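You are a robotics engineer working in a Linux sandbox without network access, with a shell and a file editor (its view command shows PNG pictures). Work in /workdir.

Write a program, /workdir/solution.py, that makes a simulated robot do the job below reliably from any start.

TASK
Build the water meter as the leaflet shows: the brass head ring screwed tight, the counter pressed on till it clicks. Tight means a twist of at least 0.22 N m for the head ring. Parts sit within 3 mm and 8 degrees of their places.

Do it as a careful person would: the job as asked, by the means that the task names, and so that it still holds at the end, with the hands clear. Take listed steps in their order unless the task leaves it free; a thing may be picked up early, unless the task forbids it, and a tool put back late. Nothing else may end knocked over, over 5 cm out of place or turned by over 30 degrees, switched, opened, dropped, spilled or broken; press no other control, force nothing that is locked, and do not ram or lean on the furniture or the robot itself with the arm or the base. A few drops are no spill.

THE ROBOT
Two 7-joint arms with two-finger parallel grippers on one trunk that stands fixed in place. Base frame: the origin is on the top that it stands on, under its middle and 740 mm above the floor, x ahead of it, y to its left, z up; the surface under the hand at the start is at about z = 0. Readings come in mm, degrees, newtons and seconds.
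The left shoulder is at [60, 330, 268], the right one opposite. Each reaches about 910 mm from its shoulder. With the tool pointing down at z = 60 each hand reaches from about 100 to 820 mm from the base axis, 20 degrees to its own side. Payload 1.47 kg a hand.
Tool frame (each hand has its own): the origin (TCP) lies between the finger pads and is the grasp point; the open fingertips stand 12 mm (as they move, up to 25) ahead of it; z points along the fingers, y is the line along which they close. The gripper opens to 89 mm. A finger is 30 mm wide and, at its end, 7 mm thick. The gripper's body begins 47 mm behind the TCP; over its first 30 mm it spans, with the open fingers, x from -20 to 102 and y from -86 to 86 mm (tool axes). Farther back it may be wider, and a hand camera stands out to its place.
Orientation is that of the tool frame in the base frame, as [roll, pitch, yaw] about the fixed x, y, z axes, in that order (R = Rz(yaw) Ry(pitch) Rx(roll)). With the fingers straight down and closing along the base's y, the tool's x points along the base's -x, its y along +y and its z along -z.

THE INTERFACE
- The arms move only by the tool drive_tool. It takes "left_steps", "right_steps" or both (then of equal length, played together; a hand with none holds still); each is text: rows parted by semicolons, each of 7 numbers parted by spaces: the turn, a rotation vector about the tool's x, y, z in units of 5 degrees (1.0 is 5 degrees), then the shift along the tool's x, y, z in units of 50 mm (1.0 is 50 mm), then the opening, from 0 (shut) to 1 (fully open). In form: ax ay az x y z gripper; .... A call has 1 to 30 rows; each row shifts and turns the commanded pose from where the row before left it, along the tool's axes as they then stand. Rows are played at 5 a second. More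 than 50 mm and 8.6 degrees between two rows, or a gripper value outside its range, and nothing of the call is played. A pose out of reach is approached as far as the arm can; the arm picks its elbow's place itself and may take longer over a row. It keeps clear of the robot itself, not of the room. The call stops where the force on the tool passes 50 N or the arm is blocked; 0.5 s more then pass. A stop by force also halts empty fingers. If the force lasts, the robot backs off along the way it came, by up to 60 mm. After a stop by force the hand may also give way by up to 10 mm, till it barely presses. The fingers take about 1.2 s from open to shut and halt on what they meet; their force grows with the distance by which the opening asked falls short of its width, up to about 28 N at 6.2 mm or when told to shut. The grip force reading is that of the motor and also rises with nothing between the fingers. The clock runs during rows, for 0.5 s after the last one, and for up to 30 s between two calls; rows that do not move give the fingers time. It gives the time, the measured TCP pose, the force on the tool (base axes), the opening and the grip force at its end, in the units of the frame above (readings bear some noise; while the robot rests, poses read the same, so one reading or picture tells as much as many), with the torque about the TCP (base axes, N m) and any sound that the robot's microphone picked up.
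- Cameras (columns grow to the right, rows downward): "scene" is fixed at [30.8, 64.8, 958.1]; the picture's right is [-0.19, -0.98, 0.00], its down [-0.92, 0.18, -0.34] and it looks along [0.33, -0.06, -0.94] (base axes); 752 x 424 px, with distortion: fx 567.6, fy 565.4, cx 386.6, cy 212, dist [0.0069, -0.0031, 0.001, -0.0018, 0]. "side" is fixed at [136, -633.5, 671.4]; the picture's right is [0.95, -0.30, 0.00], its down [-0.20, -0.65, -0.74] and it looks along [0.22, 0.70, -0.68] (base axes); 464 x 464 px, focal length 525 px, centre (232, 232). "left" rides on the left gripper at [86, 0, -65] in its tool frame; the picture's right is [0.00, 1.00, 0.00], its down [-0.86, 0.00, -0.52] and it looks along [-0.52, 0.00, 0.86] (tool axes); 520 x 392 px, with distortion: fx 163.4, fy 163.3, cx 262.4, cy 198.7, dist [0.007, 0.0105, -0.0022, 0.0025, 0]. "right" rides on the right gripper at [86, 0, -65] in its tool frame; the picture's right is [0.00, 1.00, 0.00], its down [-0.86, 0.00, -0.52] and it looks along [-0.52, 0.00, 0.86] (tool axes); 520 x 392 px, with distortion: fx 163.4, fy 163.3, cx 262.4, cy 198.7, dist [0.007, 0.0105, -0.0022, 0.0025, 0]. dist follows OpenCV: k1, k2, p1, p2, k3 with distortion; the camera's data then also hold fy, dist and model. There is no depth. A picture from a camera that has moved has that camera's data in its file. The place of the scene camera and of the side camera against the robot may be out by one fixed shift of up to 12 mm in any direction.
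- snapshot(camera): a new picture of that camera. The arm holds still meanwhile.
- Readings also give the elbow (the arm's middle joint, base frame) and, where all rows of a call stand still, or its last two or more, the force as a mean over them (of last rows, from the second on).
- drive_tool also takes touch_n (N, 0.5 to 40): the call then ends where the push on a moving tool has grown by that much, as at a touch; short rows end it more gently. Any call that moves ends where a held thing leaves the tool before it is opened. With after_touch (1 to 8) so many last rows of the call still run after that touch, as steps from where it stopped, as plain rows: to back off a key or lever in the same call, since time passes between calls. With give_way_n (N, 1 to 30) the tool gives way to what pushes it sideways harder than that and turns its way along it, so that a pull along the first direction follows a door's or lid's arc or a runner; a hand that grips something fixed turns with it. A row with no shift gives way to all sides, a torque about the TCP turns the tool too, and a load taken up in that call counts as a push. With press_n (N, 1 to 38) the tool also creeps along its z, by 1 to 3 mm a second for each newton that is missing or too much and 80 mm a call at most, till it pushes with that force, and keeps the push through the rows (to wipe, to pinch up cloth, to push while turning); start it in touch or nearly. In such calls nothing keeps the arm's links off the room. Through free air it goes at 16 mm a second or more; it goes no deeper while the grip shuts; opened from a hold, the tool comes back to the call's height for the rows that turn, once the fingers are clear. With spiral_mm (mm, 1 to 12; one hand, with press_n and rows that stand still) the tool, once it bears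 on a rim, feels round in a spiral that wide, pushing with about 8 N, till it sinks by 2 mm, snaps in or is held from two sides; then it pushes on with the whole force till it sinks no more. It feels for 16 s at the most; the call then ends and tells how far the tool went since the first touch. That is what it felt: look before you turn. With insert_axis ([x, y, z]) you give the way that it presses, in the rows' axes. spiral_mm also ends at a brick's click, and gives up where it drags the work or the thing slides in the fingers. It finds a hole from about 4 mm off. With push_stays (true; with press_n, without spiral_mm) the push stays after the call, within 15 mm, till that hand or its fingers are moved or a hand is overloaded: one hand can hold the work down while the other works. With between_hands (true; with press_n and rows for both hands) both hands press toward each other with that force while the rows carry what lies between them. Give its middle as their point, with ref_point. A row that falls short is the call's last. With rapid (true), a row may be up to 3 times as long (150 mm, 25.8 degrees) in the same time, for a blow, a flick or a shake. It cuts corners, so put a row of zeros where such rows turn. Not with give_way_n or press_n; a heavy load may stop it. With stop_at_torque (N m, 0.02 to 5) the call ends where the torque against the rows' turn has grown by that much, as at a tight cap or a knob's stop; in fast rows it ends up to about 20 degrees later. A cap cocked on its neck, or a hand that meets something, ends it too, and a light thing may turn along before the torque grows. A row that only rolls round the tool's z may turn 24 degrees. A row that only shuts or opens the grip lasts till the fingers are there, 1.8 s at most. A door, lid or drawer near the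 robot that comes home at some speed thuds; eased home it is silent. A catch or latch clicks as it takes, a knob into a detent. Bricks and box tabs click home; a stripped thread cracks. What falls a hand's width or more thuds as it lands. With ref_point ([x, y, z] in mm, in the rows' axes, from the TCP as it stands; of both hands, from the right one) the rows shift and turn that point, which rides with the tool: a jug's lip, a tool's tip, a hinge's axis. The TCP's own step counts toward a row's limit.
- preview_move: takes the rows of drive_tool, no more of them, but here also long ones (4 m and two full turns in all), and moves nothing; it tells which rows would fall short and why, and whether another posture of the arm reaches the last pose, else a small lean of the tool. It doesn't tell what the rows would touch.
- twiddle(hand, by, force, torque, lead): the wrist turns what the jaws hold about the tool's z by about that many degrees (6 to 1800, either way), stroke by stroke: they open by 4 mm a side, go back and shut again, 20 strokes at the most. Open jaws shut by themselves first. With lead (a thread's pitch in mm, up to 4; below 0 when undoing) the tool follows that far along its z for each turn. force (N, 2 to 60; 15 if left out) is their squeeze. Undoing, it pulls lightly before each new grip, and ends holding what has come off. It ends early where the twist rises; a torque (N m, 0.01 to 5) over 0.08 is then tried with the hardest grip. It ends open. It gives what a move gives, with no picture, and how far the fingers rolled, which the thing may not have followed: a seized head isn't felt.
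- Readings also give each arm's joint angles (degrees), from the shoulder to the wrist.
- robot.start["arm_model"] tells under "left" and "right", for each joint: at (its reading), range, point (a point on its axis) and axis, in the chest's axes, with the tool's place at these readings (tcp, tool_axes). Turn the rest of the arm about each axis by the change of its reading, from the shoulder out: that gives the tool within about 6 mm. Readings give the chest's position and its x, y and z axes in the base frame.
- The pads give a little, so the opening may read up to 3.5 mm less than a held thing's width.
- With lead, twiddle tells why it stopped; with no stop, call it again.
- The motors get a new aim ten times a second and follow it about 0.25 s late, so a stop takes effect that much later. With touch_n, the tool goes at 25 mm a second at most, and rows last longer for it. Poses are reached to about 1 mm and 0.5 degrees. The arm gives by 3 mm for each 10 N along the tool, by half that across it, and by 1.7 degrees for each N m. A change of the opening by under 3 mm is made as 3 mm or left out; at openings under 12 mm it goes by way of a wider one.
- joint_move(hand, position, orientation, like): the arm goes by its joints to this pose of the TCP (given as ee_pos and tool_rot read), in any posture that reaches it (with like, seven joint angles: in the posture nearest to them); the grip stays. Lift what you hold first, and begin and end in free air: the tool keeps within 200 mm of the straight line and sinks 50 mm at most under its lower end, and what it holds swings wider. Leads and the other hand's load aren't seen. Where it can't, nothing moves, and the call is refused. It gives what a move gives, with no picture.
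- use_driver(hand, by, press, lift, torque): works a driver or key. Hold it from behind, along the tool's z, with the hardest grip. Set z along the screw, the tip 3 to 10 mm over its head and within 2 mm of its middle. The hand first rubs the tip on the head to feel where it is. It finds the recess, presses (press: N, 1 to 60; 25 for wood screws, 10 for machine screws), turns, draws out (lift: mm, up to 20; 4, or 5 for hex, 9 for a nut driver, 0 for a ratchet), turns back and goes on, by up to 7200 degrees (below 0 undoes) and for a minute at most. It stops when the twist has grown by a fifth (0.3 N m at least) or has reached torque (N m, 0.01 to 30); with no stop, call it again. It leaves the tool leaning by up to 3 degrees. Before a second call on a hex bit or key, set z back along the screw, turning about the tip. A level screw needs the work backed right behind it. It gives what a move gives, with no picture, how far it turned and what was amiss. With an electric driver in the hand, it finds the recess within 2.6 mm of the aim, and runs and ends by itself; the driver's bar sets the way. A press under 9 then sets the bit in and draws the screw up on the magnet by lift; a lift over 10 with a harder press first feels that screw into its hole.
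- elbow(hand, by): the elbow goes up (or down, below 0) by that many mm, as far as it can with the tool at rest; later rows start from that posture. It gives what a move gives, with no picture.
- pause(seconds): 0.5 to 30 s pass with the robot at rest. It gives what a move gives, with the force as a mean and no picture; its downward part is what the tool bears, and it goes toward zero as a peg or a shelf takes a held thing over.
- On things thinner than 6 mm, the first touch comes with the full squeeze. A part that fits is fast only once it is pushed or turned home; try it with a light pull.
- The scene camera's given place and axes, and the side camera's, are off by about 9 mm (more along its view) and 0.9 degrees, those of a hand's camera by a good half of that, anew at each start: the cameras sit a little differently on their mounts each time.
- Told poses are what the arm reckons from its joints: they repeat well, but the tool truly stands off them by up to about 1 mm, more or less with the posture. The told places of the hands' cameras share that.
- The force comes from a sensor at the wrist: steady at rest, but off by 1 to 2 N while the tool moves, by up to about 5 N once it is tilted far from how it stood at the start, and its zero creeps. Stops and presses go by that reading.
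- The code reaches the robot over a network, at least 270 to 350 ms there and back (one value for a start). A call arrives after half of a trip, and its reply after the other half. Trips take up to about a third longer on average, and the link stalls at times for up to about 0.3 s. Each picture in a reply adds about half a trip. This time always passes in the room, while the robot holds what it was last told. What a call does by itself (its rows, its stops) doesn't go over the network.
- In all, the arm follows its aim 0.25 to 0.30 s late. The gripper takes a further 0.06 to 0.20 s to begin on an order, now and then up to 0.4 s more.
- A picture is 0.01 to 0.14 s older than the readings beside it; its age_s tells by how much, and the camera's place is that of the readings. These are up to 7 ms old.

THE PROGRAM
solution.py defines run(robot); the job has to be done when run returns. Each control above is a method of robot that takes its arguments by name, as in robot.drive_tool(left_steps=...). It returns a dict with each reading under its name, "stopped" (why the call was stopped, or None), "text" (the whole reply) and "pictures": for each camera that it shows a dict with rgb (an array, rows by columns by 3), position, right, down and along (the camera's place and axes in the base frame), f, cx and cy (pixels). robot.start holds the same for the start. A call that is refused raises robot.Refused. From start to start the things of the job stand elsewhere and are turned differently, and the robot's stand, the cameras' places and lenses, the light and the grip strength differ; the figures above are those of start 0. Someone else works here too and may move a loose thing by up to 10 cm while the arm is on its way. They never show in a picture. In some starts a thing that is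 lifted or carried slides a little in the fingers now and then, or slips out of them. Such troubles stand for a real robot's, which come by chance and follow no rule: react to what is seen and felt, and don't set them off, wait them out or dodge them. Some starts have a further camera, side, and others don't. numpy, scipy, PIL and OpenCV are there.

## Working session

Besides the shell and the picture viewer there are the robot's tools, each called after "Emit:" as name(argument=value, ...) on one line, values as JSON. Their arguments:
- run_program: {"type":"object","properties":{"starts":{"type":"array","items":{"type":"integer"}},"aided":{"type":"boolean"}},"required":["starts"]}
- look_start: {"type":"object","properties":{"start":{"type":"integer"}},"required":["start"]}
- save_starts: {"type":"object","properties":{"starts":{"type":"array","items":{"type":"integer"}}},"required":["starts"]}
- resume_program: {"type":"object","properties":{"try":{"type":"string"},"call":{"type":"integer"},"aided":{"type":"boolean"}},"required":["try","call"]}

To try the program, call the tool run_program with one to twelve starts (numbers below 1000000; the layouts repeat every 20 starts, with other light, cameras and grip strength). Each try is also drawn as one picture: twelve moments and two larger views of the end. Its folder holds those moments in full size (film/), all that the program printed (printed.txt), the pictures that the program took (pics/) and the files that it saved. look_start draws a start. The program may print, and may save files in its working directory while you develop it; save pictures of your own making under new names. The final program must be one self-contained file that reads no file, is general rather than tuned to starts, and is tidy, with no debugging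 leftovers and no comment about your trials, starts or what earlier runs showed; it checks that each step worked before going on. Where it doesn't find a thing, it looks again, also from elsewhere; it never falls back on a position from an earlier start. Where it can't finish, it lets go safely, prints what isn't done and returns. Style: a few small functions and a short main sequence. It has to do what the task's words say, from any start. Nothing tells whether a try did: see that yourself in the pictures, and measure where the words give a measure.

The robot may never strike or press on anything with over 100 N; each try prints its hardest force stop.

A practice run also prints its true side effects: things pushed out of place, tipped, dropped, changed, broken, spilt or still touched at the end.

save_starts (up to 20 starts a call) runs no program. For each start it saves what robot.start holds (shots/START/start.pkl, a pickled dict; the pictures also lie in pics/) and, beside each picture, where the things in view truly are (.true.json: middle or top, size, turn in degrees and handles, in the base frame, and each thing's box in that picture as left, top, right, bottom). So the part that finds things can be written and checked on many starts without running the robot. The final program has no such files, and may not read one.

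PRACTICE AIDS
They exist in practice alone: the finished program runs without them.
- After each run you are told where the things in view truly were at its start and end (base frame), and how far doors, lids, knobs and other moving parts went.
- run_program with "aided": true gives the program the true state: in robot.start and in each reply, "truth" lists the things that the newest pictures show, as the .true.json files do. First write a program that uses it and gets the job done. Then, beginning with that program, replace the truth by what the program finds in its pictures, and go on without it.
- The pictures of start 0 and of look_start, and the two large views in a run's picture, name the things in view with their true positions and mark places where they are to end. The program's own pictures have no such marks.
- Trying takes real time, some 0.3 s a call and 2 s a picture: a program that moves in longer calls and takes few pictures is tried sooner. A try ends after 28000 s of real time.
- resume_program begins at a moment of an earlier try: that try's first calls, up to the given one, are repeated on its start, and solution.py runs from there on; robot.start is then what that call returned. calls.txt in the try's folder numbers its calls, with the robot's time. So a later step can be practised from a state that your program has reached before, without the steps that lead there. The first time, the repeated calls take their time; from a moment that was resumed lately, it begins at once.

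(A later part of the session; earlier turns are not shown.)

```bash
cd /workdir && cp tmp/final_c.py solution.py && wc -l solution.py src/*.py && cat build.sh && diff <(cat tmp/src_bak10/d_task.py) src/d_task.py; diff tmp/src_bak10/c_arm.py src/c_arm.py; diff tmp/src_bak10/b_vision.py src/b_vision.py; diff tmp/src_bak10/a_head.py src/a_head.py
```

```text
  1268 solution.py
    93 src/a_head.py
   277 src/b_vision.py
   344 src/c_arm.py
   600 src/d_task.py
    42 src/e_debug.py
  2624 total
#!/bin/bash
# build.sh [final]
cd /workdir
if [ "$1" = final ]; then cat src/a_head.py src/b_vision.py src/c_arm.py src/d_task.py | grep -v '#DBG' > solution.py
else cat src/a_head.py src/b_vision.py src/c_arm.py src/d_task.py dbg.py src/e_debug.py $1 > solution.py; fi
python -m py_compile solution.py && wc -l solution.py
102c102
<         yield from islice(loose(cell, survey(cell, rng.uniform(-40, 40)), part), 6 if part.lies else 3)
---
>         yield from list(loose(cell, survey(cell, rng.uniform(-40, 40)), part))[:6 if part.lies else 3]
173c173
< def grips(part, place):
---
> def grips(part, place, aslant):
178,179c178,179
<                 for lean in (-25, -35, -45, -55) for side in (1, -1)]
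<     if toppled(place):
---
>                 for lean in (-25, -35, -45, -55)[2 * aslant:] for side in (1, -1)]
>     if toppled(place) or aslant:
181c181,182
<         return [(lean, UP * (min(10, space - abs(lean) / 4) - tip(part.width))) for lean in (25, 15, 5, -5, -20)]
---
>         return [(lean, UP * (min(10, space - abs(lean) / 4) - tip(part.width)))
>                 for lean in ((-35, -45, -55) if aslant else (25, 15, 5, -5, -20))]
207c208
< def approach(cell, arm, view, part, place):
---
> def approach(cell, arm, view, part, place, aslant):
211c212
<     ways, (yaws, backward) = grips(part, place), grip_yaws(part, place)
---
>     ways, (yaws, backward) = grips(part, place, aslant), grip_yaws(part, place)
217c218
<         p = grip_point(part, place, R, offset)
---
>         p, back = grip_point(part, place, R, offset), 50 * (-R[:, :, 2] if aslant else UP)
221c222,223
<         q, k, price = arm.postures(np.stack([p + aside + UP * 62, p + UP * 50, p], 1), R)
---
>         path = np.stack([p + back * [1, 1, 0] + aside + UP * 62, p + back, p], 1)
>         q, k, price = arm.postures(path, R, 15 if aslant else 27)
269,273c271,275
< def take(cell, arm, view, part, place):
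<     """Grips the part and lifts it."""
<     R, offset = approach(cell, arm, view, part, place)
<     views = [arm.look()]
<     arm.go(grip_point(part, place, R, offset) + UP * 50, R)
---
> def take(cell, arm, view, part, place, aslant=False):
>     """Grips the part from above, or aslant along the fingers, and lifts it."""
>     R, offset = approach(cell, arm, view, part, place, aslant)
>     views, back = [arm.look()], -R[:, 2] if aslant else UP
>     arm.go(grip_point(part, place, R, offset) + back * 50, R)
277c279
<     arm.shift(goal + UP * 35 - arm.p)
---
>     arm.shift(goal + back * 35 - arm.p)
291c293,296
<     arm.rise(arm.p[2] + max(cell.top(), 55) + 15 - place.p[2] + lowest(part, place.R), step=10)
---
>     level = arm.p[2] + max(cell.top(), 55) + 15 - place.p[2] + lowest(part, place.R)
>     if aslant:
>         arm.shift(back * 70, step=10)
>     arm.rise(level, step=10)
311,317c316,323
< def stand_up(cell, arm, view, part, place):
<     """Gives a toppled part a quarter turn; where there is no room for that, it brings it out by its ends."""
<     try:
<         take(cell, arm, view, part, place)
<     except OutOfReach:
<         take(cell, arm, view, endwise(part) if lying(place) else part, place)
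<     set_down(cell, arm, part)
---
> def bring_out(cell, arm, view, part, place):
>     """Brings a part that has toppled or is hemmed in to a bare spot, and turns it as far upright as the grip allows."""
>     shapes = [part, endwise(part)] if lying(place) else [part]
>     for aslant, shape in product([False, True] if place.p[0] < 200 else [False], shapes):
>         with suppress(OutOfReach):
>             take(cell, arm, view, shape, place, aslant)
>             return set_down(cell, arm, part)
>     raise Stuck(f'the {part.name} is out of reach')
321c327
<     """Takes the part, after standing it up if it has toppled; gives the arm that holds it."""
---
>     """Takes the part, after bringing it out if it has toppled or is hemmed in; gives the arm that holds it."""
326,328c332,335
<             take(cell, arm, view, part, place)
<             return arm
<         stand_up(cell, arm, view, shape, place)
---
>             with suppress(OutOfReach):
>                 take(cell, arm, view, part, place)
>                 return arm
>         bring_out(cell, arm, view, shape if toppled(place) else part, place)
5c5
< from itertools import islice, product
---
> from itertools import product
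```

```bash
cd /workdir && ls runs/109_start0 | head -50; ls runs/109_start0 | wc -l; cat runs/109_start0/printed.txt | head -60; cat dbg.py; cat src/e_debug.py
```

```text
calls.txt
film
film.png
log.txt
o001_find0.jpg
o003_level0.jpg
o003_level1.jpg
o004_level0.jpg
o004_level1.jpg
o004_level2.jpg
o005_seated0.jpg
o006_find0.jpg
o008_rests0.jpg
o008_rests1.jpg
o008_rests2.jpg
o010_level0.jpg
o010_level1.jpg
o011_level0.jpg
o011_level1.jpg
o011_level2.jpg
o012_find0.jpg
o015_rests0.jpg
o015_rests1.jpg
o015_rests2.jpg
o015_rests3.jpg
o017_level0.jpg
o017_level1.jpg
o018_level0.jpg
o018_level1.jpg
o018_level2.jpg
o019_find0.jpg
o022_rests0.jpg
o022_rests1.jpg
o022_rests2.jpg
o022_rests3.jpg
o024_level0.jpg
o024_level1.jpg
o025_level0.jpg
o025_level1.jpg
o025_level2.jpg
o026_seated0.jpg
o027_find0.jpg
o030_rests0.jpg
o030_rests1.jpg
o030_rests2.jpg
o030_rests3.jpg
o032_level0.jpg
o032_level1.jpg
o033_level0.jpg
o033_level1.jpg
360
Setback: SCENE.
Setback: the strainer basket slipped out.
Setback: the measuring chamber slipped out.
Setback: the measuring chamber slipped out.
Setback: SCENE.
Setback: SCENE.
Setback: the chamber cover is not gripped as it should be.
Setback: the chamber cover is out of reach.
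Setback: the chamber cover is out of reach.
Setback: the chamber cover has moved.
Setback: the chamber cover is out of reach.
Setback: the chamber cover is out of reach.
Setback: the chamber cover is out of reach.
Setback: the chamber cover is out of reach.
Setback: the chamber cover is out of reach.
Setback: the chamber cover is out of reach.
Setback: the chamber cover is out of reach.
Not done: chamber cover, sealing ring, head ring, counter
def overlay(v, part, place, others=(), half=60, zoom=2, gamma=.6):
    E = outline(part, (v.eye - place.p) @ place.R); X = E[:, :3] @ place.R.T + place.p
    X = X[in_sight(v, X, [(part, place), *others])]
    im = (255 * (v.rgb / 255) ** gamma).astype(np.uint8)[..., ::-1].copy()
    cv2.drawContours(im, cv2.findContours(np.uint8(cv2.resize(v.free, None, fx=2, fy=2)), cv2.RETR_LIST, cv2.CHAIN_APPROX_SIMPLE)[0], -1, (0, 255, 0), 1)
    c = np.clip(v.project(place.p + place.R[:, 2] * height(part) / 2), 0, [1039, 783]).astype(int)
    im = cv2.copyMakeBorder(im, half, half, half, half, 0)[c[1]:c[1] + 2 * half, c[0]:c[0] + 2 * half]
    im = cv2.resize(im, None, fx=zoom, fy=zoom, interpolation=cv2.INTER_CUBIC)
    for u, w in (v.project(X) - c + half + 0.5) * zoom - 0.5: im[int(np.clip(round(w), 0, len(im) - 1)), int(np.clip(round(u), 0, len(im) - 1))] = (255, 0, 255)
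    cv2.putText(im, f'{part.name[:6]} {place.score:.1f} {place.p.round().astype(int)}', (2, 12), 0, .4, (0, 255, 255), 1)
    return im
import pickle, time, resource
np.set_printoptions(suppress=True, precision=2, linewidth=200)
TRUTH, SHOTS, CLOCK = {}, [], [0]
def log(*a):
    with open('log.txt', 'a') as f: print(*a, file=f)
def note_reply(arm):
    r = arm.reply; CLOCK[0] = r.get('clock')
    ex = {k: r[k] for k in ('stopped', 'heard', 'fingers rolled', 'strokes') if r.get(k)}
    if r.get('truth'): note_truth(r)
    if ex: log('   *', r.get('clock'), arm.side, arm.p.round(1), 'w', arm.width, 'F', r[arm.side + '_ft_force'], str(ex).replace('the force on the tool changed by as much as was asked', 'touch').split('; the commanded')[0].replace("{'stopped': ", '')[:200])
def note_truth(reply):
    TRUTH.clear(); TRUTH.update({t['name']: t for t in reply.get('truth', [])})
def note_picture(arm, picture):
    SHOTS.append(dict(pic=picture, w=arm.width, mount=arm.mount, tint=arm.tint, truth=dict(TRUTH), side=arm.side, aim=arm.aim))
    pickle.dump(SHOTS[-1], open(f'v{len(SHOTS):03d}.pkl', 'wb')); SHOTS[-1] = None
def compare(tag, part, place, views=(), *extra, model=None):
    t = TRUTH.get('water meter body' if part is BODY else part.name)
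    mid = place.p + place.R[:, 2] * (22 if part is BODY else height(part) / 2)
    txt = f"err {(mid - t['centre']).round(1)} tt {t['tilt']}" if t else ''
    log(f'v{len(SHOTS):03d} {tag:7s}{part.name[:9]:10s} q {place.score:.2f} p {place.p.round(1)} t {np.degrees(np.arccos(np.clip(place.R[2, 2], -1, 1))):.0f}', txt, *extra)
    for i, v in enumerate(views):
        cv2.imwrite(f'o{len(SHOTS):03d}_{tag}{i}.jpg', overlay(v, model or part, place, half=90, zoom=1.5))
def mark(tag, cell, part):
    log('== mark', tag, part.name, CLOCK[0], 'MB', resource.getrusage(0).ru_maxrss // 1024)
    state = dict(clock=CLOCK[0], front=cell.front, bare=cell.bare, centre=cell.centre, built=len(cell.built), places={k: tuple(v) for k, v in cell.places.items()},
                 arms=[(a.mount, a.tint, a.grip, a.held and tuple(a.held), a.aim) for a in cell.arms], q=[a.q for a in cell.arms])
    pickle.dump(state, open(f'state_{tag}_{[p.name for p in STEPS].index(part.name)}_{CLOCK[0]:.0f}.pkl', 'wb'))
def restore(robot, state):
    cell = Cell(robot); cell.half_width = 840; cell.front, cell.centre = state['front'], state['centre']
    cell.built = ([BODY] + STEPS)[:state['built']]; cell.places = {k: Place(*v) for k, v in state['places'].items()}
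    cell.bare = state.get('bare', np.array([250, 150, 3.]))
    for a, (mount, tint, grip, held, aim) in zip(cell.arms, state['arms']):
        a.mount, a.tint, a.grip, a.held, a.aim = mount, tint, grip, held and Place(*held), aim
    return cell
def truly(arm, part, tag=''):
    arm.picture(); t = TRUTH.get(part.name)
    log('   true', tag, t and (t['centre'], t['foot_top_z'], t['tilt']), 'tcp', arm.p.round(1), 'w', arm.width, arm.reply[arm.side + '_gripper_force'])
def go_on(cell):
    going = True
    while going and cell.todo():
        going = persist(cell, build)
    persist(cell, withdraw)
```

```bash
cd /workdir && cat src/d_task.py
```

```text
# ---------------------------------------------------------------- the job

SURVEY = [(300, 320, 180), (300, 80, 90), (220, 150, 180), (260, 430, 180)]
FOUND, SEEN, FLATTEST = 0.7, 0.58, -62
RESTS = {SEAL.name: 67, HEAD.name: 41, COUNTER.name: 73}


class Cell:
    """The robot and what it knows of the table."""

    def __init__(self, robot):
        self.robot, self.trunk = robot, np.vstack([beads(*capsule) for capsule in TRUNK])
        self.arms = [Arm(self, 'left'), Arm(self, 'right')]
        self.front, self.half_width, self.centre, self.built = 410, 630, np.zeros(3), [BODY]
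        self.places, self.bare, self.tried, self.handled, self.screwed = {}, None, [], False, 0

    def other(self, arm):
        return self.arms[arm is self.arms[0]]

    def meter(self):
        """What is built so far, as one part, and its place."""
        tubes = [(a, b, low + part.seat, high + part.seat) for part in self.built for a, b, low, high in part.tubes]
        colours = [(r, z + part.seat, colour) for part in self.built for r, z, colour in part.colours[-1:]]
        return BODY._replace(tubes=tubes, colours=BODY.colours[:1] + colours), Place(self.centre)

    def todo(self):
        return STEPS[len(self.built) - 1:]

    def top(self):
        return height(self.meter()[0])

    def obstacles(self):
        loose = [(*place.p[:2], 25, 30) for place in self.places.values()]
        return np.array(loose + [(*self.centre[:2], self.top() - 25, 28)])

    def free_arm(self, p):
        """The arm on that side of the meter, with the other one out of its way."""
        arm = self.arms[int(p[1] < self.centre[1])]
        park(self.other(arm))
        return arm


def park(arm):
    spot = np.array([290, 490 * arm.outward, 270])
    if np.linalg.norm(arm.p - spot) > 20:
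        arm.visit(spot, [90, 135, 180, 225, 270])


def survey(cell, nudge=0):
    """Looks over the whole table with both hands, and sets their cameras' mounts from the fingers."""
    views = []
    for arm in cell.arms:
        park(cell.other(arm))
        arm.set_grip(OPEN)
        pictures = []
        for x, y, yaw in SURVEY:
            arm.visit(np.array([x, y * arm.outward, 200]), [yaw * arm.outward + nudge + d for d in (-10, 0, 10)])
            pictures.append(arm.picture())
        arm.mount = np.median([find_mount(View(picture, arm.width)) for picture in pictures], 0)
        arm.tint = grey_point(pictures)
        views += [View(picture, arm.width, arm.mount, arm.tint) for picture in pictures]
        log('mount', arm.side, arm.mount, arm.tint)  #DBG
    return views


def loose(cell, views, part, hints=()):
    """Places where the part may be, apart from the robot, the meter and the other parts; the likeliest first."""
    taken = [(cell.centre, 24 + part.width / 2 if part.lies else 45), (np.zeros(3), 55)]
    taken += [(arm.chain.points[0], 55) for arm in cell.arms]
    taken += [(place.p, 25) for name, place in cell.places.items() if name != part.name]
    found = [place for view in views for place in sightings(view, part, [cell.meter()], hints)
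             if place.p[0] < cell.front + 30 or not part.lies]
    for place in ranked(found):
        if all(np.hypot(*(middle(part, place) - spot)[:2]) > radius for spot, radius in taken):
            taken.append((middle(part, place), 25))
            yield place


def set_up(cell, attempt):
    """Finds the meter's body and the loose parts, and from them the space between the leaflet and the side walls."""
    for arm in cell.arms:
        arm.go(np.array([min(arm.p[0], 380), arm.p[1], max(arm.p[2], 280)]))
    views = survey(cell, 25 * attempt)
    body = best([place for view in views for place in sightings(view, BODY)])
    compare('survey', BODY, body)  #DBG
    if body.score < FOUND:
        raise Stuck('the meter is not to be found')
    cell.centre, cell.half_width = body.p * [1, 1, 0], 840
    for part in reversed(STEPS):
        cell.places[part.name] = best(loose(cell, views, part))
        compare('survey', part, cell.places[part.name])  #DBG
    cell.front = max(cell.centre[0] + 135, *[place.p[0] + 35 for place in cell.places.values()])


def guesses(cell, part, attempt):
    """Where to look for a part: where it was seen last, then wherever new surveys show something like it."""
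    if cell.places[part.name].score > 0 and attempt % 4 < 3:
        yield cell.places[part.name]
    for _ in range(2):
        yield from list(loose(cell, survey(cell, rng.uniform(-40, 40)), part))[:6 if part.lies else 3]


def examine(cell, arm, view, part, place):
    """Looks at a part that may have toppled from three sides, to see how it rests."""
    spot, views, yaws = middle(part, place) * [1, 1, 0], [view], YAWS
    for _ in range(3):
        with suppress(Stuck):
            arm.visit(spot + UP * 115, yaws, (30, 15), floor=105)
            views.append(arm.look())
            yaws = yaws[facing(yaws)[:, :, 1] @ arm.R[:, 1] < 0.25]
    others = [cell.meter()]
    place = best([refined(views, part, start, others) for start in restings(views, part, spot, others)[:3]])
    if part.name in (STRAINER.name, CHAMBER.name):
        reverse = place._replace(p=2 * middle(part, place) - place.p, R=place.R * [-1, 1, -1])
        log('   open', openness(views, part, place), openness(views, part, reverse))  #DBG
        place = max(place, reverse, key=lambda way: openness(views, part, way))
    compare('rests', part, place, views, len(views), place.R[:, 2])  #DBG
    return place


def bare_spot(cell, arm, view):
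    """A spot in easy reach, away from the meter, where the picture shows nothing but the table or a tray's floor."""
    handy = np.array([280, cell.centre[1] + 200 * arm.outward, 3])
    spots = handy + list(product(range(-120, 121, 12), range(-240, 241, 12), [0]))
    X = spots[:, None] + np.vstack([circle(r, 0, 4)[:, :3] for r in range(5, 50, 5)])
    busy = np.linalg.norm(view.sample(view.edges[0], X), axis=-1) + 1 - view.sample(view.free, X)
    neighbours = (cdist(spots, cell.obstacles()[:, :3]) < 85).sum(1)
    crowded = (np.linalg.norm(spots - cell.centre, axis=1) < 135) + 0.03 * neighbours
    return spots[np.argmin(2000 * (busy.mean(1) + crowded) + np.linalg.norm(spots - handy, axis=1))]


def find(cell, part, attempt):
    """Brings a hand over the loose part; gives that arm, its view and the part's place.
    The white basket needs a better fit than the others, since the leaflet's print resembles it."""
    enough = 0.95 if part.name == STRAINER.name else FOUND
    for guess in guesses(cell, part, attempt):
        spot = middle(part, guess) * [1, 1, 0]
        arm = cell.free_arm(spot)
        with suppress(Stuck):
            arm.visit(spot + UP * 135)
        view = arm.look()
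        for place in loose(cell, [view], part, [spot]):
            if place.score > 0.4: compare('find', part, place, [view])  #DBG
            if place.score > enough and np.linalg.norm(place.p - spot) < 130:
                place = examine(cell, arm, view, part, place) if part.lies else place
                if place.score > enough:
                    cell.places[part.name], cell.bare = place, bare_spot(cell, arm, view)
                    cell.front = max(cell.front, (place.p[0] + 35) * (place.score > 1))
                    return arm, view, place
    raise Stuck(f'the {part.name} is not to be found')


def grip_spot(part, place):
    return place.p + place.R[:, 2] * (height(part) - part.depth)


def grip_point(part, place, R, offset):
    """Where the TCP stands for a grip; the wall of a seal that leans lies higher or lower."""
    side = R[..., 1] * offset[1]
    return grip_spot(part, place) + R @ offset + side @ turned(np.degrees(np.cross(place.R[:, 2], UP))) - side


def toppled(place):
    return place.R[2, 2] < 0.7


def lying(place):
    return abs(place.R[2, 2]) < 0.7


def grips(part, place, aslant):
    """Ways to take a part, the best first: the tool's lean, and the TCP's offset from the grip spot in tool axes.
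    The soft seal is pinched by its wall, with the corners of the fingers, so that it stays round."""
    if part.wall:
        return [(lean, np.array([13.5, side * part.wall, 1 - tip(part.width)]))
                for lean in (-25, -35, -45, -55)[2 * aslant:] for side in (1, -1)]
    if toppled(place) or aslant:
        space = grip_spot(part, place)[2] - place.p[2] + lowest(part, place.R) - 2.5
        return [(lean, UP * (min(10, space - abs(lean) / 4) - tip(part.width)))
                for lean in ((-35, -45, -55) if aslant else (25, 15, 5, -5, -20))]
    return [(lean, -UP * (tip(part.width) + abs(lean) / 8)) for lean in (0, 6, -6, 12, -12, 18, -18, 25)]


def outer_fingers(offset):
    """The sides on which a finger comes down outside the part."""
    return [np.sign(offset[1])] if offset[1] else [1, -1]


def clutter(view, part, place, yaws, opening, offset):
    """For each yaw, how much the picture shows (a rim, a neighbour) where the fingers would come down."""
    reach = 12 if part.wall else 18
    feet = np.array([(x, offset[1] + side * (opening / 2 + y), 0)
                     for side in outer_fingers(offset) for y in range(-1, 12, 3) for x in range(-reach, reach + 1, 3)])
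    X = feet @ facing(yaws).transpose(0, 2, 1) + grip_spot(part, place)
    return np.linalg.norm(view.sample(view.edges[0], X), axis=-1).mean(1)


def grip_yaws(part, place):
    """The yaws that fit a part, and their price; one that lies is best taken with its top toward the camera."""
    if not lying(place):
        return YAWS, 0
    yaws = np.degrees(np.arctan2(place.R[1, 2], place.R[0, 2])) + np.array([180, 0])
    return (yaws + 90, 0) if part.ends else (yaws, np.array([0, 3000]))


def approach(cell, arm, view, part, place, aslant):
    """Chooses a grip unlike those that were tried, from which the way to the meter is short.
    Goes to a pose above and beside the grip, and gives the grip's axes and offset."""
    arm.set_grip(part.width + (10 if part.wall else 16))
    ways, (yaws, backward) = grips(part, place, aslant), grip_yaws(part, place)
    spot, lean = (place.p + UP * 15, FLATTEST) if toppled(place) else (cell.centre + UP * 125, ways[0][0])
    onward = arm.postures(np.tile(spot, (len(YAWS), 1, 1)), facing(YAWS, lean))[0]
    options, cheapest = [], np.inf
    for rank, ((lean, offset), aside) in enumerate(product(ways, (55 * arm.roomward(place.p), UP * 35))):
        R = facing(yaws, lean)
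        p, back = grip_point(part, place, R, offset), 50 * (-R[:, :, 2] if aslant else UP)
        trouble = 60 * rank + backward + 1500 * clutter(view, part, place, yaws, arm.grip, offset)
        trouble += np.minimum(60 * (p[:, 2].max() - p[:, 2]), 400)
        trouble += sum(500 * (outer_fingers(offset)[0] * R[:, :, 1] @ side > 0.87) for side in cell.tried)
        path = np.stack([p + back * [1, 1, 0] + aside + UP * 62, p + back, p], 1)
        q, k, price = arm.postures(path, R, 15 if aslant else 27)
        detour = cdist(q * JOINT_WEIGHT, onward * JOINT_WEIGHT).min(1, initial=300)
        price += trouble[k] + 4 * np.maximum(detour - 110, 0)
        options.append((q, R[k], np.tile(offset, (len(k), 1)), price))
        cheapest = price.min(initial=cheapest)
        if cheapest < trouble.min() - 330:
            break
    q, R, offsets, price = map(np.concatenate, zip(*options))
    chosen = arm.travel(q, price, floor=115)
    log('approach', arm.side, 'tried', len(options), 'trouble', trouble.min().round(), trouble.max().round(), 'price', price[chosen].round(), R[chosen][:, 2], offsets[chosen], 'room', arm.room(arm.q[None]), arm.q.round(), cdist(arm.q[None] * JOINT_WEIGHT, onward * JOINT_WEIGHT).min(initial=999).round())  #DBG
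    cell.tried += [side * R[chosen, :, 1] for side in outer_fingers(offsets[chosen])]
    return R[chosen], offsets[chosen]


def measure(cell, views, part, place):
    """The place of a loose part from several pictures; it is taken to be level unless a tilt fits clearly better."""
    others = [cell.meter()]
    if place.R[2, 2] > (0.98 if part.wall else 0.7):
        place = Place(place.p * [1, 1, 0] + UP * (3 if place.p[2] < 9.5 else PLATE))
    level = fit(views, part, place, [2.5, 2.5, 1.2, 0, 0], others)
    tilted = fit(views, part, level, [1.5, 1.5, 1.5, 6, 6], others, level.R)
    place = tilted if tilted.score > 1.2 * level.score else level
    each = [fit([view], part, place, [0.4, 0.4, 0, 0, 0], others).score for view in views]
    compare('level', part, level, views, np.round(each, 2), round(tilted.score / level.score, 2))  #DBG
    if place is tilted: compare('tilted', part, tilted)  #DBG
    if min(each) < SEEN:
        raise Stuck(f'the {part.name} has moved')
    cell.places[part.name] = place
    return place


def check_grip(arm, part):
    """Any hold will do for a toppled part; the others have to read their own width."""
    if abs(arm.width - part.width) > (part.width - 5 if part.lies else 2.5 if part.wall else 4.5):
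        raise Stuck(f'the {part.name} is not gripped as it should be')


def shut(cell, arm, part):
    """Shuts the fingers on the part, and opens them again if what they meet has another width."""
    arm.set_grip(0)
    arm.set_grip(0)
    try:
        check_grip(arm, part)
    except Stuck:
        release(cell, arm, part)
        raise


def take(cell, arm, view, part, place, aslant=False):
    """Grips the part from above, or aslant along the fingers, and lifts it."""
    R, offset = approach(cell, arm, view, part, place, aslant)
    views, back = [arm.look()], -R[:, 2] if aslant else UP
    arm.go(grip_point(part, place, R, offset) + back * 50, R)
    views.append(arm.look())
    place = measure(cell, views, part, place)
    goal = grip_point(part, place, R, offset)
    arm.shift(goal + back * 35 - arm.p)
    short = arm.home_in(goal)
    log('down', (arm.p - goal).round(1))  #DBG
    if short > (14 if toppled(place) else 1.5):
        raise Stuck(f'the fingers met something on the way to the {part.name}')
    view = arm.look()
    place = measure(cell, views + [view], part, place)
    mark('grip', cell, part)  #DBG
    cell.handled = True
    shut(cell, arm, part)
    x, y, z = place.R[:, 2] @ view.tool
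    axes = turned([-90 * np.sign(y), 0, 0] if part.ends else [0, np.degrees(np.arctan2(x, z)), 0])
    spot = (grip_point(part, place, R, offset) - R @ offset - view.tcp) @ view.tool * [1, 0, 1] - offset * [0, 1, 0]
    arm.held = Place(spot - axes[:, 2] * (height(part) - part.depth), axes)
    level = arm.p[2] + max(cell.top(), 55) + 15 - place.p[2] + lowest(part, place.R)
    if aslant:
        arm.shift(back * 70, step=10)
    arm.rise(level, step=10)
    check_grip(arm, part)


def set_down(cell, arm, part):
    """Stands the held part on the bare spot or, if that is out of reach or feels taken, where it came from."""
    def land():
        arm.home_in(arm.p - UP * (arm.foot()[2] + 10), step=4)
        return arm.foot()[2] - lowest(part, arm.R @ arm.held.R) < 22
    for spot in (cell.bare, middle(part, cell.places[part.name]) * [1, 1, 0] + UP * 3):
        with suppress(Stuck):
            carry(cell, arm, part, spot)
            if land():
                cell.places[part.name] = Place(spot, score=1)
                break
    else:
        land()
    release(cell, arm, part)


def bring_out(cell, arm, view, part, place):
    """Brings a part that has toppled or is hemmed in to a bare spot, and turns it as far upright as the grip allows."""
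    shapes = [part, endwise(part)] if lying(place) else [part]
    for aslant, shape in product([False, True] if place.p[0] < 200 else [False], shapes):
        with suppress(OutOfReach):
            take(cell, arm, view, shape, place, aslant)
            return set_down(cell, arm, part)
    raise Stuck(f'the {part.name} is out of reach')


def pick(cell, part, attempt):
    """Takes the part, after bringing it out if it has toppled or is hemmed in; gives the arm that holds it."""
    shape = fallen(part) if cell.handled or attempt > 1 else part
    for turns in range(4):
        arm, view, place = find(cell, shape, 0 if turns else attempt)
        if not toppled(place):
            with suppress(OutOfReach):
                take(cell, arm, view, part, place)
                return arm
        bring_out(cell, arm, view, shape if toppled(place) else part, place)
    raise Stuck(f'the {part.name} does not stand up')


def in_hand(arm, view, part):
    """Checks that the part is still held, and follows it if it has slid down; gives its place.
    A seal that has slid hangs aslant, and has to be taken anew."""
    check_grip(arm, part)
    place, pinch = view.placed(arm.held), view.tcp + view.tool @ (grip_spot(part, arm.held) * [1, 0, 1])
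    same = fit([view], part, place, [0.7, 0.7, 0, 0, 0])
    slid = fit([view], part, place, [0.7, 0.7, 4, *[8 * bool(part.wall)] * 2], pivot=pinch)
    compare('same', part, same, [view]); compare('slid', part, slid, [view])  #DBG
    now = slid if slid.score > (1.3 if part.wall else 1.15) * same.score else same
    if now.score < 0.5 or (part.wall and now is slid):
        raise Stuck(f'the {part.name} has shifted in the fingers')
    arm.held = Place((now.p - view.tcp) @ view.tool, view.tool.T @ now.R)
    return now


def find_meter(cell, view, others=()):
    """Finds the axis of what is built so far, and searches the picture if it is not where it was."""
    meter, place = cell.meter()
    found = fit([view], meter, place, [2, 2, 0, 0, 0], others)
    compare('meter', BODY, found, [view], model=meter)  #DBG
    if found.score < FOUND:
        spots = [spot * [1, 1, 0] for part in (BODY, cell.built[-1]) for spot in candidates(view, part, part.seat)]
        found = best([found, *[fit([view], meter, Place(spot), [4, 4, 0, 0, 0], others) for spot in spots]])
        compare('meter2', BODY, found, [view], model=meter)  #DBG
    if found.score < SEEN:
        raise Stuck('the meter is not to be seen')
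    cell.centre = found.p


def carry(cell, arm, part, spot, back=0):
    """Brings the held part over the spot, or so far short of it that the camera sees the spot.
    It turns the part upright, or as near to that as the hand can lean."""
    lean = max(FLATTEST, lean_of(arm.held.R[:, 2])) if abs(arm.held.R[1, 2]) < 0.7 else 0
    R = facing(YAWS, lean)
    axes = R[0] @ arm.held.R
    down = spot - R @ middle(part, arm.held) + UP * (lowest(part, axes) + axes[2, 2] * height(part) / 2)
    over = down + UP * (max(cell.top(), 55) + 15 - spot[2])
    q, _, price = arm.postures(np.stack([over - R[:, :, 0] * [back, back, 0], over, down], 1), R)
    arm.travel(q, price, floor=over[0, 2] - 8, tilt=abs(lean) + 30)


def lower(arm, part, level):
    """Lowers the held part till it touches, feeling for the way in if it meets a rim; tells whether it got home."""
    def miss():
        check_grip(arm, part)
        log('   miss', (arm.foot()[2] - level).round(1))  #DBG
        return arm.foot()[2] - level
    arm.shift(-UP * (miss() + 7), step=2, touch_n=3)
    if miss() > 3:
        arm.drive([[0] * 6] * 3, press_n=6, spiral_mm=4, insert_axis=(-arm.R[2]).tolist())
    return -5 < miss() < (10 if part in (STRAINER, CHAMBER) else 5)


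def hang(arm, part, level):
    """Lowers the seal as far as the fingers go, round the cover's stub; from there it drops onto its seat."""
    arm.home_in(arm.p + UP * (level - arm.foot()[2]), step=2)
    check_grip(arm, part)
    log('   hang', (arm.foot()[2] - level).round(1))  #DBG
    return arm.foot()[2] < level + 8


def insert(cell, arm, part):
    """Lines the part up with the meter by sight and sets it in."""
    for _ in range(3):
        carry(cell, arm, part, cell.centre + UP * part.seat, back=40)
        view = arm.look()
        now = in_hand(arm, view, part)
        find_meter(cell, view, [(part, now)])
        step = cell.centre + UP * (cell.top() + 5) - now.p
        if np.hypot(*step[:2]) < 60:
            arm.home_in(view.tcp + step, step=5)
            mark('lower', cell, part)  #DBG
            if (hang if part.wall else lower)(arm, part, RESTS.get(part.name, part.seat)):
                return
            arm.shift(UP * (cell.top() + 15 - arm.foot()[2]), step=5)
    raise Stuck(f'the {part.name} does not go in')


def release(cell, arm, part):
    truly(arm, part, 'release')  #DBG
    arm.set_grip(max(part.width, arm.width) + (4 if part.wall else 12))
    arm.held = None
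    arm.rise(cell.top() + 70)


def hover(cell, arm, low, R=facing(YAWS)):
    """Brings the empty hand over the meter, with its wrist free to roll, so that it can come down to `low`."""
    q, k, price = arm.postures(np.tile(cell.centre + UP * [[[cell.top() + 75], [low]]], (len(R), 1, 1)), R)
    return R[k[arm.travel(q, price + np.abs(q[:, 6]))]]


def in_place(cell, views, part):
    """How well the pictures show the part on its seat."""
    place = fit(views, part, Place(cell.centre + UP * part.seat), [1, 1, 1.5, 0, 0], [cell.meter()], colour_weight=1)
    compare('seated', part, place, views)  #DBG
    return place.score


def caught(cell, views):
    """The best fit of a seal that hangs aslant on the cover's flange."""
    slants = [(way, turned(np.cross(way, UP) * 27)) for way in circle(1, 0)[:, :3]]
    return best([fit(views, SEAL, Place(cell.centre - 3 * way + UP * 63 - 4 * R[:, 2], R), [1, 1, 0.7, 3, 3],
                     [cell.meter()], colour_weight=1) for way, R in slants])


def unhook(cell, arm, seal):
    """Levels the caught seal with one finger, while the other pushes it from behind to the middle, where it drops."""
    side = np.degrees(np.arctan2(-seal.R[1, 2], -seal.R[0, 2]))
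    way = turned(UP * side)[:, 0]
    arm.set_grip(44)
    R = hover(cell, arm, 92, turned(np.cross(way, UP) * 6) @ facing(side + np.array([90, -90])))
    start = cell.centre - 10 * way + UP * 67.5 - R[:, 2] * tip(44)
    arm.shift(start + UP * 20 - arm.p)
    arm.home_in(start, step=1.5)
    truly(arm, SEAL, 'level')  #DBG
    arm.shift(9 * way, step=1)
    truly(arm, SEAL, 'pushed')  #DBG
    arm.rise(cell.top() + 70)


def settle_seal(cell, arm):
    """Looks at the seal from two sides and frees it if it has caught; tells whether it is on the meter."""
    for _ in range(4):
        R = hover(cell, arm, cell.top() + 75)
        views = [arm.look()]
        hover(cell, arm, cell.top() + 75, turned(np.outer(range(120, 250, 20), UP)) @ R)
        views.append(arm.look())
        level, seal = in_place(cell, views, SEAL), caught(cell, views)
        compare('caught', SEAL, seal, views)  #DBG
        if seal.score < max(0.5, level):
            return level > 0.3
        unhook(cell, arm, seal)
    return True


def seated(cell, arm, part):
    """Looks down on the meter and tells whether the part is in its place."""
    if part is SEAL:
        return settle_seal(cell, arm)
    arm.shift(-arm.R[:, 0] * [40, 40, 0])
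    return in_place(cell, [arm.look()], part) > (0.5 if part is COVER else 0.2)


def tamp(cell, arm, part):
    """Presses a cup home with the fingertips on its rim, and feels whether it is there."""
    arm.set_grip(part.width - 12)
    level = part.seat + height(part) + tip(arm.grip)
    hover(cell, arm, level)
    arm.shift(cell.centre + UP * (level + 25) - arm.p)
    short = arm.home_in(cell.centre + UP * level)
    log('   tamp', short.round(1))  #DBG
    truly(arm, part, 'tamped')  #DBG
    arm.rise(cell.top() + 70)
    if short > 2:
        raise Stuck(f'the {part.name} is wedged')


def tighten(cell, arm):
    """Screws the head ring down until the twist has risen; within the first two turns that would be a jam."""
    level = HEAD.seat + height(HEAD) - 15 + tip(HEAD.width)
    arm.set_grip(HEAD.width + 12)
    hover(cell, arm, level)
    view = arm.look()
    ring = fit([view], HEAD, Place(cell.centre + UP * RESTS[HEAD.name]), [2, 2, 1.5, 0, 0])
    compare('ring', HEAD, ring, [view])  #DBG
    if arm.home_in(ring.p * [1, 1, 0] + UP * level, step=4) > 3:
        raise Stuck('the fingers do not get round the head ring')
    for _ in range(3):
        arm.read(cell.robot.twiddle(hand=arm.side, by=1500, force=20, torque=0.35, lead=1.25))
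        arm.aim, cell.screwed = (arm.p, arm.R), cell.screwed + arm.reply.get('fingers rolled', 0)
        if 'twist' in (arm.reply['stopped'] or '') and cell.screwed > 720:
            break
    else:
        raise Stuck('the head ring does not get tight')
    release(cell, arm, HEAD)


def click(cell, arm):
    """Presses on the middle of the counter with the shut fingers until it clicks."""
    level = RESTS[COUNTER.name] + height(COUNTER) + tip(0)
    arm.set_grip(0)
    hover(cell, arm, level)
    view = arm.look()
    counter = fit([view], COUNTER, Place(cell.centre + UP * RESTS[COUNTER.name]), [2, 2, 1, 0, 0])
    compare('counter', COUNTER, counter, [view])  #DBG
    arm.shift((counter.p - view.tcp) * [1, 1, 0])
    arm.shift(UP * (level - 6 - arm.p[2]), step=3, touch_n=3)
    for force in (24, 31, 38):
        if 'snap' not in arm.sounds:
            arm.drive([[0] * 6] * 6, press_n=force)
            log('pressed', force, arm.p, arm.reply[arm.side + '_ft_force'], arm.reply['text'].split('clock')[0][:300])  #DBG
    arm.aim = arm.p, arm.R
    arm.rise(cell.top() + 90)
    truly(arm, COUNTER, 'clicked')  #DBG
    if 'snap' not in arm.sounds:
        raise Stuck('the counter does not click')


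def build(cell, attempt):
    """Puts the next part on the meter, unless an earlier attempt has left it there, and fastens it."""
    part = cell.todo()[0]
    mark('build', cell, part)  #DBG
    if attempt:
        arm = cell.free_arm(cell.places[part.name].p)
        hover(cell, arm, cell.top() + 75)
    if not (attempt and seated(cell, arm, part)):
        if attempt and part is HEAD:
            settle_seal(cell, arm)
        arm = pick(cell, part, attempt)
        arm.sounds = ''
        insert(cell, arm, part)
        release(cell, arm, part)
        if not seated(cell, arm, part):
            raise Stuck(f'the {part.name} does not sit in its place')
    mark('fasten', cell, part)  #DBG
    if part in (STRAINER, CHAMBER):
        tamp(cell, arm, part)
    if part is HEAD:
        tighten(cell, arm)
    if part is COUNTER:
        click(cell, arm)
    cell.built.append(part)
    cell.tried, cell.handled = [], False
    del cell.places[part.name]


def let_go(cell):
    """Sets a part that is still held back where it stood, and lifts the hands."""
    for arm in cell.arms:
        if arm.held:
            with suppress(Slipped):
                set_down(cell, arm, cell.todo()[0])
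        arm.rise(cell.top() + 70)


def withdraw(cell, _):
    let_go(cell)
    for arm in cell.arms:
        park(arm)


def persist(cell, step):
    """Runs a step, and starts it anew when it goes wrong; tells whether it worked in the end."""
    for attempt in range(12):
        try:
            if attempt:
                let_go(cell)
            step(cell, attempt)
            return True
        except (Stuck, Slipped, cell.robot.Refused) as trouble:
            print(f'Setback: {trouble}.')
            log('STUCK', trouble)  #DBG
    return False


def run(robot):
    cell = Cell(robot)
    going = persist(cell, set_up)
    while going and cell.todo():
        going = persist(cell, build)
    persist(cell, withdraw)
    print('Not done: ' + ', '.join(part.name for part in cell.todo()) if cell.todo() else 'The meter is built.')
```

```bash
cd /workdir && sed -E 's/ +/ /g; s/stopped in row [0-9]+ \((left|right) hand\): //' runs/109_start0/log.txt | cut -c1-200 | awk '/v012/{f=1} f' | head -70
```

```text
v012 find strainer q 1.63 p [133.7 113.6 24. ] t 90 err [-1.8 0.5 6. ] tt 90
 open 0.018969238928768062 -0.0007609512350731045
v015 rests strainer q 1.12 p [134.7 112.5 19.7] t 90 err [-0.6 -0.8 1.7] tt 90 4 [ 0.65 0.76 -0. ]
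approach left tried 6 trouble 1064.0 4064.0 price 732.0 [-0.27 -0.32 -0.91] [ -0. -0. -14.5] room [104.1] [ 127. -14. -102. 146. -163. -38. -118.] 72.0
v017 level strainer q 1.29 p [134.9 112.4 19.4] t 90 err [-0.3 -0.9 1.4] tt 90 [1.2 1.22] 1.02
down [ 0.2 -0.2 -0.2]
v018 level strainer q 1.35 p [134.9 112.6 19.4] t 90 err [-0.4 -0.7 1.4] tt 90 [1.2 1.23 1.53] 1.0
== mark grip strainer basket 333.9 MB 266
 * 354.7 left [294.7 191.5 30.6] w 36.3 F [0.0, -0.8, 0.5] "touch
 * 357.3 left [294.7 191.3 30.6] w 36.0 F [0.1, -0.9, 0.4] "touch
 true release ([292.0, 205.0, 23.0], [5.0, 41.0], 4) tcp [294.7 191.4 30.6] w 36.0 27.9
refused [138. 63. -90. 140. -20. -11. 88.] [30.78] True
v019 find strainer q 1.92 p [292.6 204. 6.6] t 0 err [ 0.6 -0.1 1.3] tt 0
 open 0.05745090727566493 0.0
v022 rests strainer q 1.56 p [292.1 203.9 5.5] t 0 err [ 0.1 -0.2 0.1] tt 0 4 [-0. -0.01 1. ]
approach left tried 1 trouble 322.0 1700.0 price -128.0 [-0. 0. -1.] [ -0. -0. -24.21] room [116.46] [ 93. -41. -58. 157. -42. 56. 59.] 58.0
v024 level strainer q 1.95 p [291.9 203.6 5. ] t 0 err [-0.1 -0.4 -0.4] tt 0 [1.94 1.89] 1.01
down [-0.4 -0.4 -0.2]
v025 level strainer q 1.80 p [291.6 203.9 4.2] t 0 err [-0.4 -0.1 -1.2] tt 0 [1.9 1.87 1.8 ] 1.0
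== mark grip strainer basket 433.6 MB 266
 posture [ 10. -8. -9. -1. -10. 6. 8.] 1.0
 posture [ 12. -0. -12. 0. -1. -0. 1.] 1.0
 * 448.2 left [304.3 -1.1 119.9] w 0.0 F [0.0, 0.4, -0.2] 'stopped (left hand): the held thing left the tool
STUCK the strainer basket slipped out
== mark build strainer basket 448.2 MB 266
v026 seated strainer q 0.09 p [337.1 -17.9 24.5] t 0 err [ 32.1 -24.9 19.1] tt 25
v027 find strainer q 1.81 p [302.9 14.4 31.9] t 162 err [-2.1 2.3 -5.9] tt 25
 open 0.03988905531865827 0.0
v030 rests strainer q 1.70 p [305.3 -0.3 7.9] t 25 err [ 0.6 -0.2 1. ] tt 25 4 [0.02 0.43 0.9 ]
approach left tried 1 trouble 505.0 2287.0 price 55.0 [-0. 0. -1.] [ -0. -0. -24.21] room [131.94] [ 79. -13. -32. 148. -10. 43. -25.] 24.0
v032 level strainer q 1.00 p [305.7 7.2 4.2] t 0 err [ 0.7 0.2 -1.1] tt 25 [1.76 1.47] 1.63
v032 tilted strainer q 1.64 p [305.4 2.9 4.6] t 18 err [ 0.7 1.1 -1.6] tt 25
down [-0.5 -0.5 -0.5]
v033 level strainer q 0.97 p [305.6 9.2 -0.6] t 0 err [ 0.6 2.2 -5.9] tt 25 [1.76 1.46 1.29] 1.56
v033 tilted strainer q 1.51 p [305.4 3. 4.7] t 18 err [ 0.7 1.1 -1.4] tt 25
== mark grip strainer basket 525.7 MB 266
v034 same strainer q 0.71 p [362.7 9.8 69.3] t 0 err [ 0.8 2.8 -2.1] tt 9
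v034 slid strainer q 0.71 p [362.7 9.8 69.3] t 0 err [ 0.8 2.8 -2.1] tt 9
v034 meter body q 0.23 p [340.1 -14.9 0. ] t 0 err [41.1 54.1 0. ] tt 0
v034 meter2 body q 1.51 p [298.9 -69.4 0. ] t 0 err [-0.1 -0.4 0. ] tt 0
v035 same strainer q 1.04 p [332.4 -48.8 69.4] t 0 err [ 1.4 4.2 -2. ] tt 9
v035 slid strainer q 1.05 p [332.8 -48.4 69. ] t 0 err [ 1.8 4.5 -2.3] tt 9
v035 meter body q 2.05 p [298.7 -69. 0. ] t 0 err [-0.3 0. 0. ] tt 0
== mark lower strainer basket 547.2 MB 266
 miss 29.2
 * 549.0 left [292. -76.6 91.7] w 36.0 F [0.1, 0.6, 0.1] "touch
 miss 24.2
 * 557.0 left [294.7 -73.3 77.1] w 36.0 F [0.4, 0.7, 0.1] 'it sank and bears again, or is held from two sides
 miss 9.8
 true release ([300.0, -69.0, 47.0], [27.0, 67.0], 7) tcp [294.8 -73.3 77.1] w 36.0 27.9
v036 seated strainer q 0.53 p [301.7 -67.9 24.5] t 0 err [ 1.7 1.1 -5.9] tt 7
== mark fasten strainer basket 564.3 MB 266
 * 575.1 left [298.6 -68. 78.1] w 23.9 F [0.3, 0.1, 0.1] "touch
 tamp 0.1
 true tamped ([299.0, -69.0, 37.0], [20.0, 53.0], 0) tcp [298.6 -68.9 78.1] w 23.9 0.1
== mark build measuring chamber 582.2 MB 266
v037 find measuring q 1.10 p [399.9 206. 3. ] t 0 err [-1.1 1. -2.1] tt 0
approach left tried 1 trouble 204.0 1045.0 price -246.0 [-0. 0. -1.] [ -0. -0. -24.63] room [121.88] [ 52. -20. -25. 154. -12. 45. 17.] 41.0
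v039 level measuring q 1.87 p [400.9 205.2 5.5] t 0 err [-0.1 0.2 0.4] tt 0 [1.88 1.75] 1.0
down [0.4 0.2 0.1]
v040 level measuring q 1.87 p [400.9 205.2 5.3] t 0 err [-0.1 0.2 0.2] tt 0 [1.87 1.74 1.76] 1.0
== mark grip measuring chamber 607.7 MB 266
 * 619.2 left [347. 212.1 146.4] w 0.0 F [0.1, 0.5, 0.0] 'the held thing left the tool
STUCK the measuring chamber slipped out
== mark build measuring chamber 619.2 MB 266
v041 seated measuring q 0.08 p [301.7 -71.3 25.7] t 0 err [ -72.3 -237.3 25.6] tt 90
v042 find measuring q 2.31 p [383.4 146.9 20.5] t 89 err [ 0. -0.4 -0.3] tt 90
 open -0.0009025142949873593 0.02709299984083621
v045 rests measuring q 1.76 p [365. 184. 21.6] t 91 err [ 0.2 -0.7 0.4] tt 90 4 [ 0.44 -0.9 -0.01]
approach left tried 1 trouble 630.0 3630.0 price 180.0 [-0.19 0.38 -0.91] [ -0. -0. -17.79] room [102.23] [ 55. 4. -14. 134. -9. 66. -17.] 62.0
```

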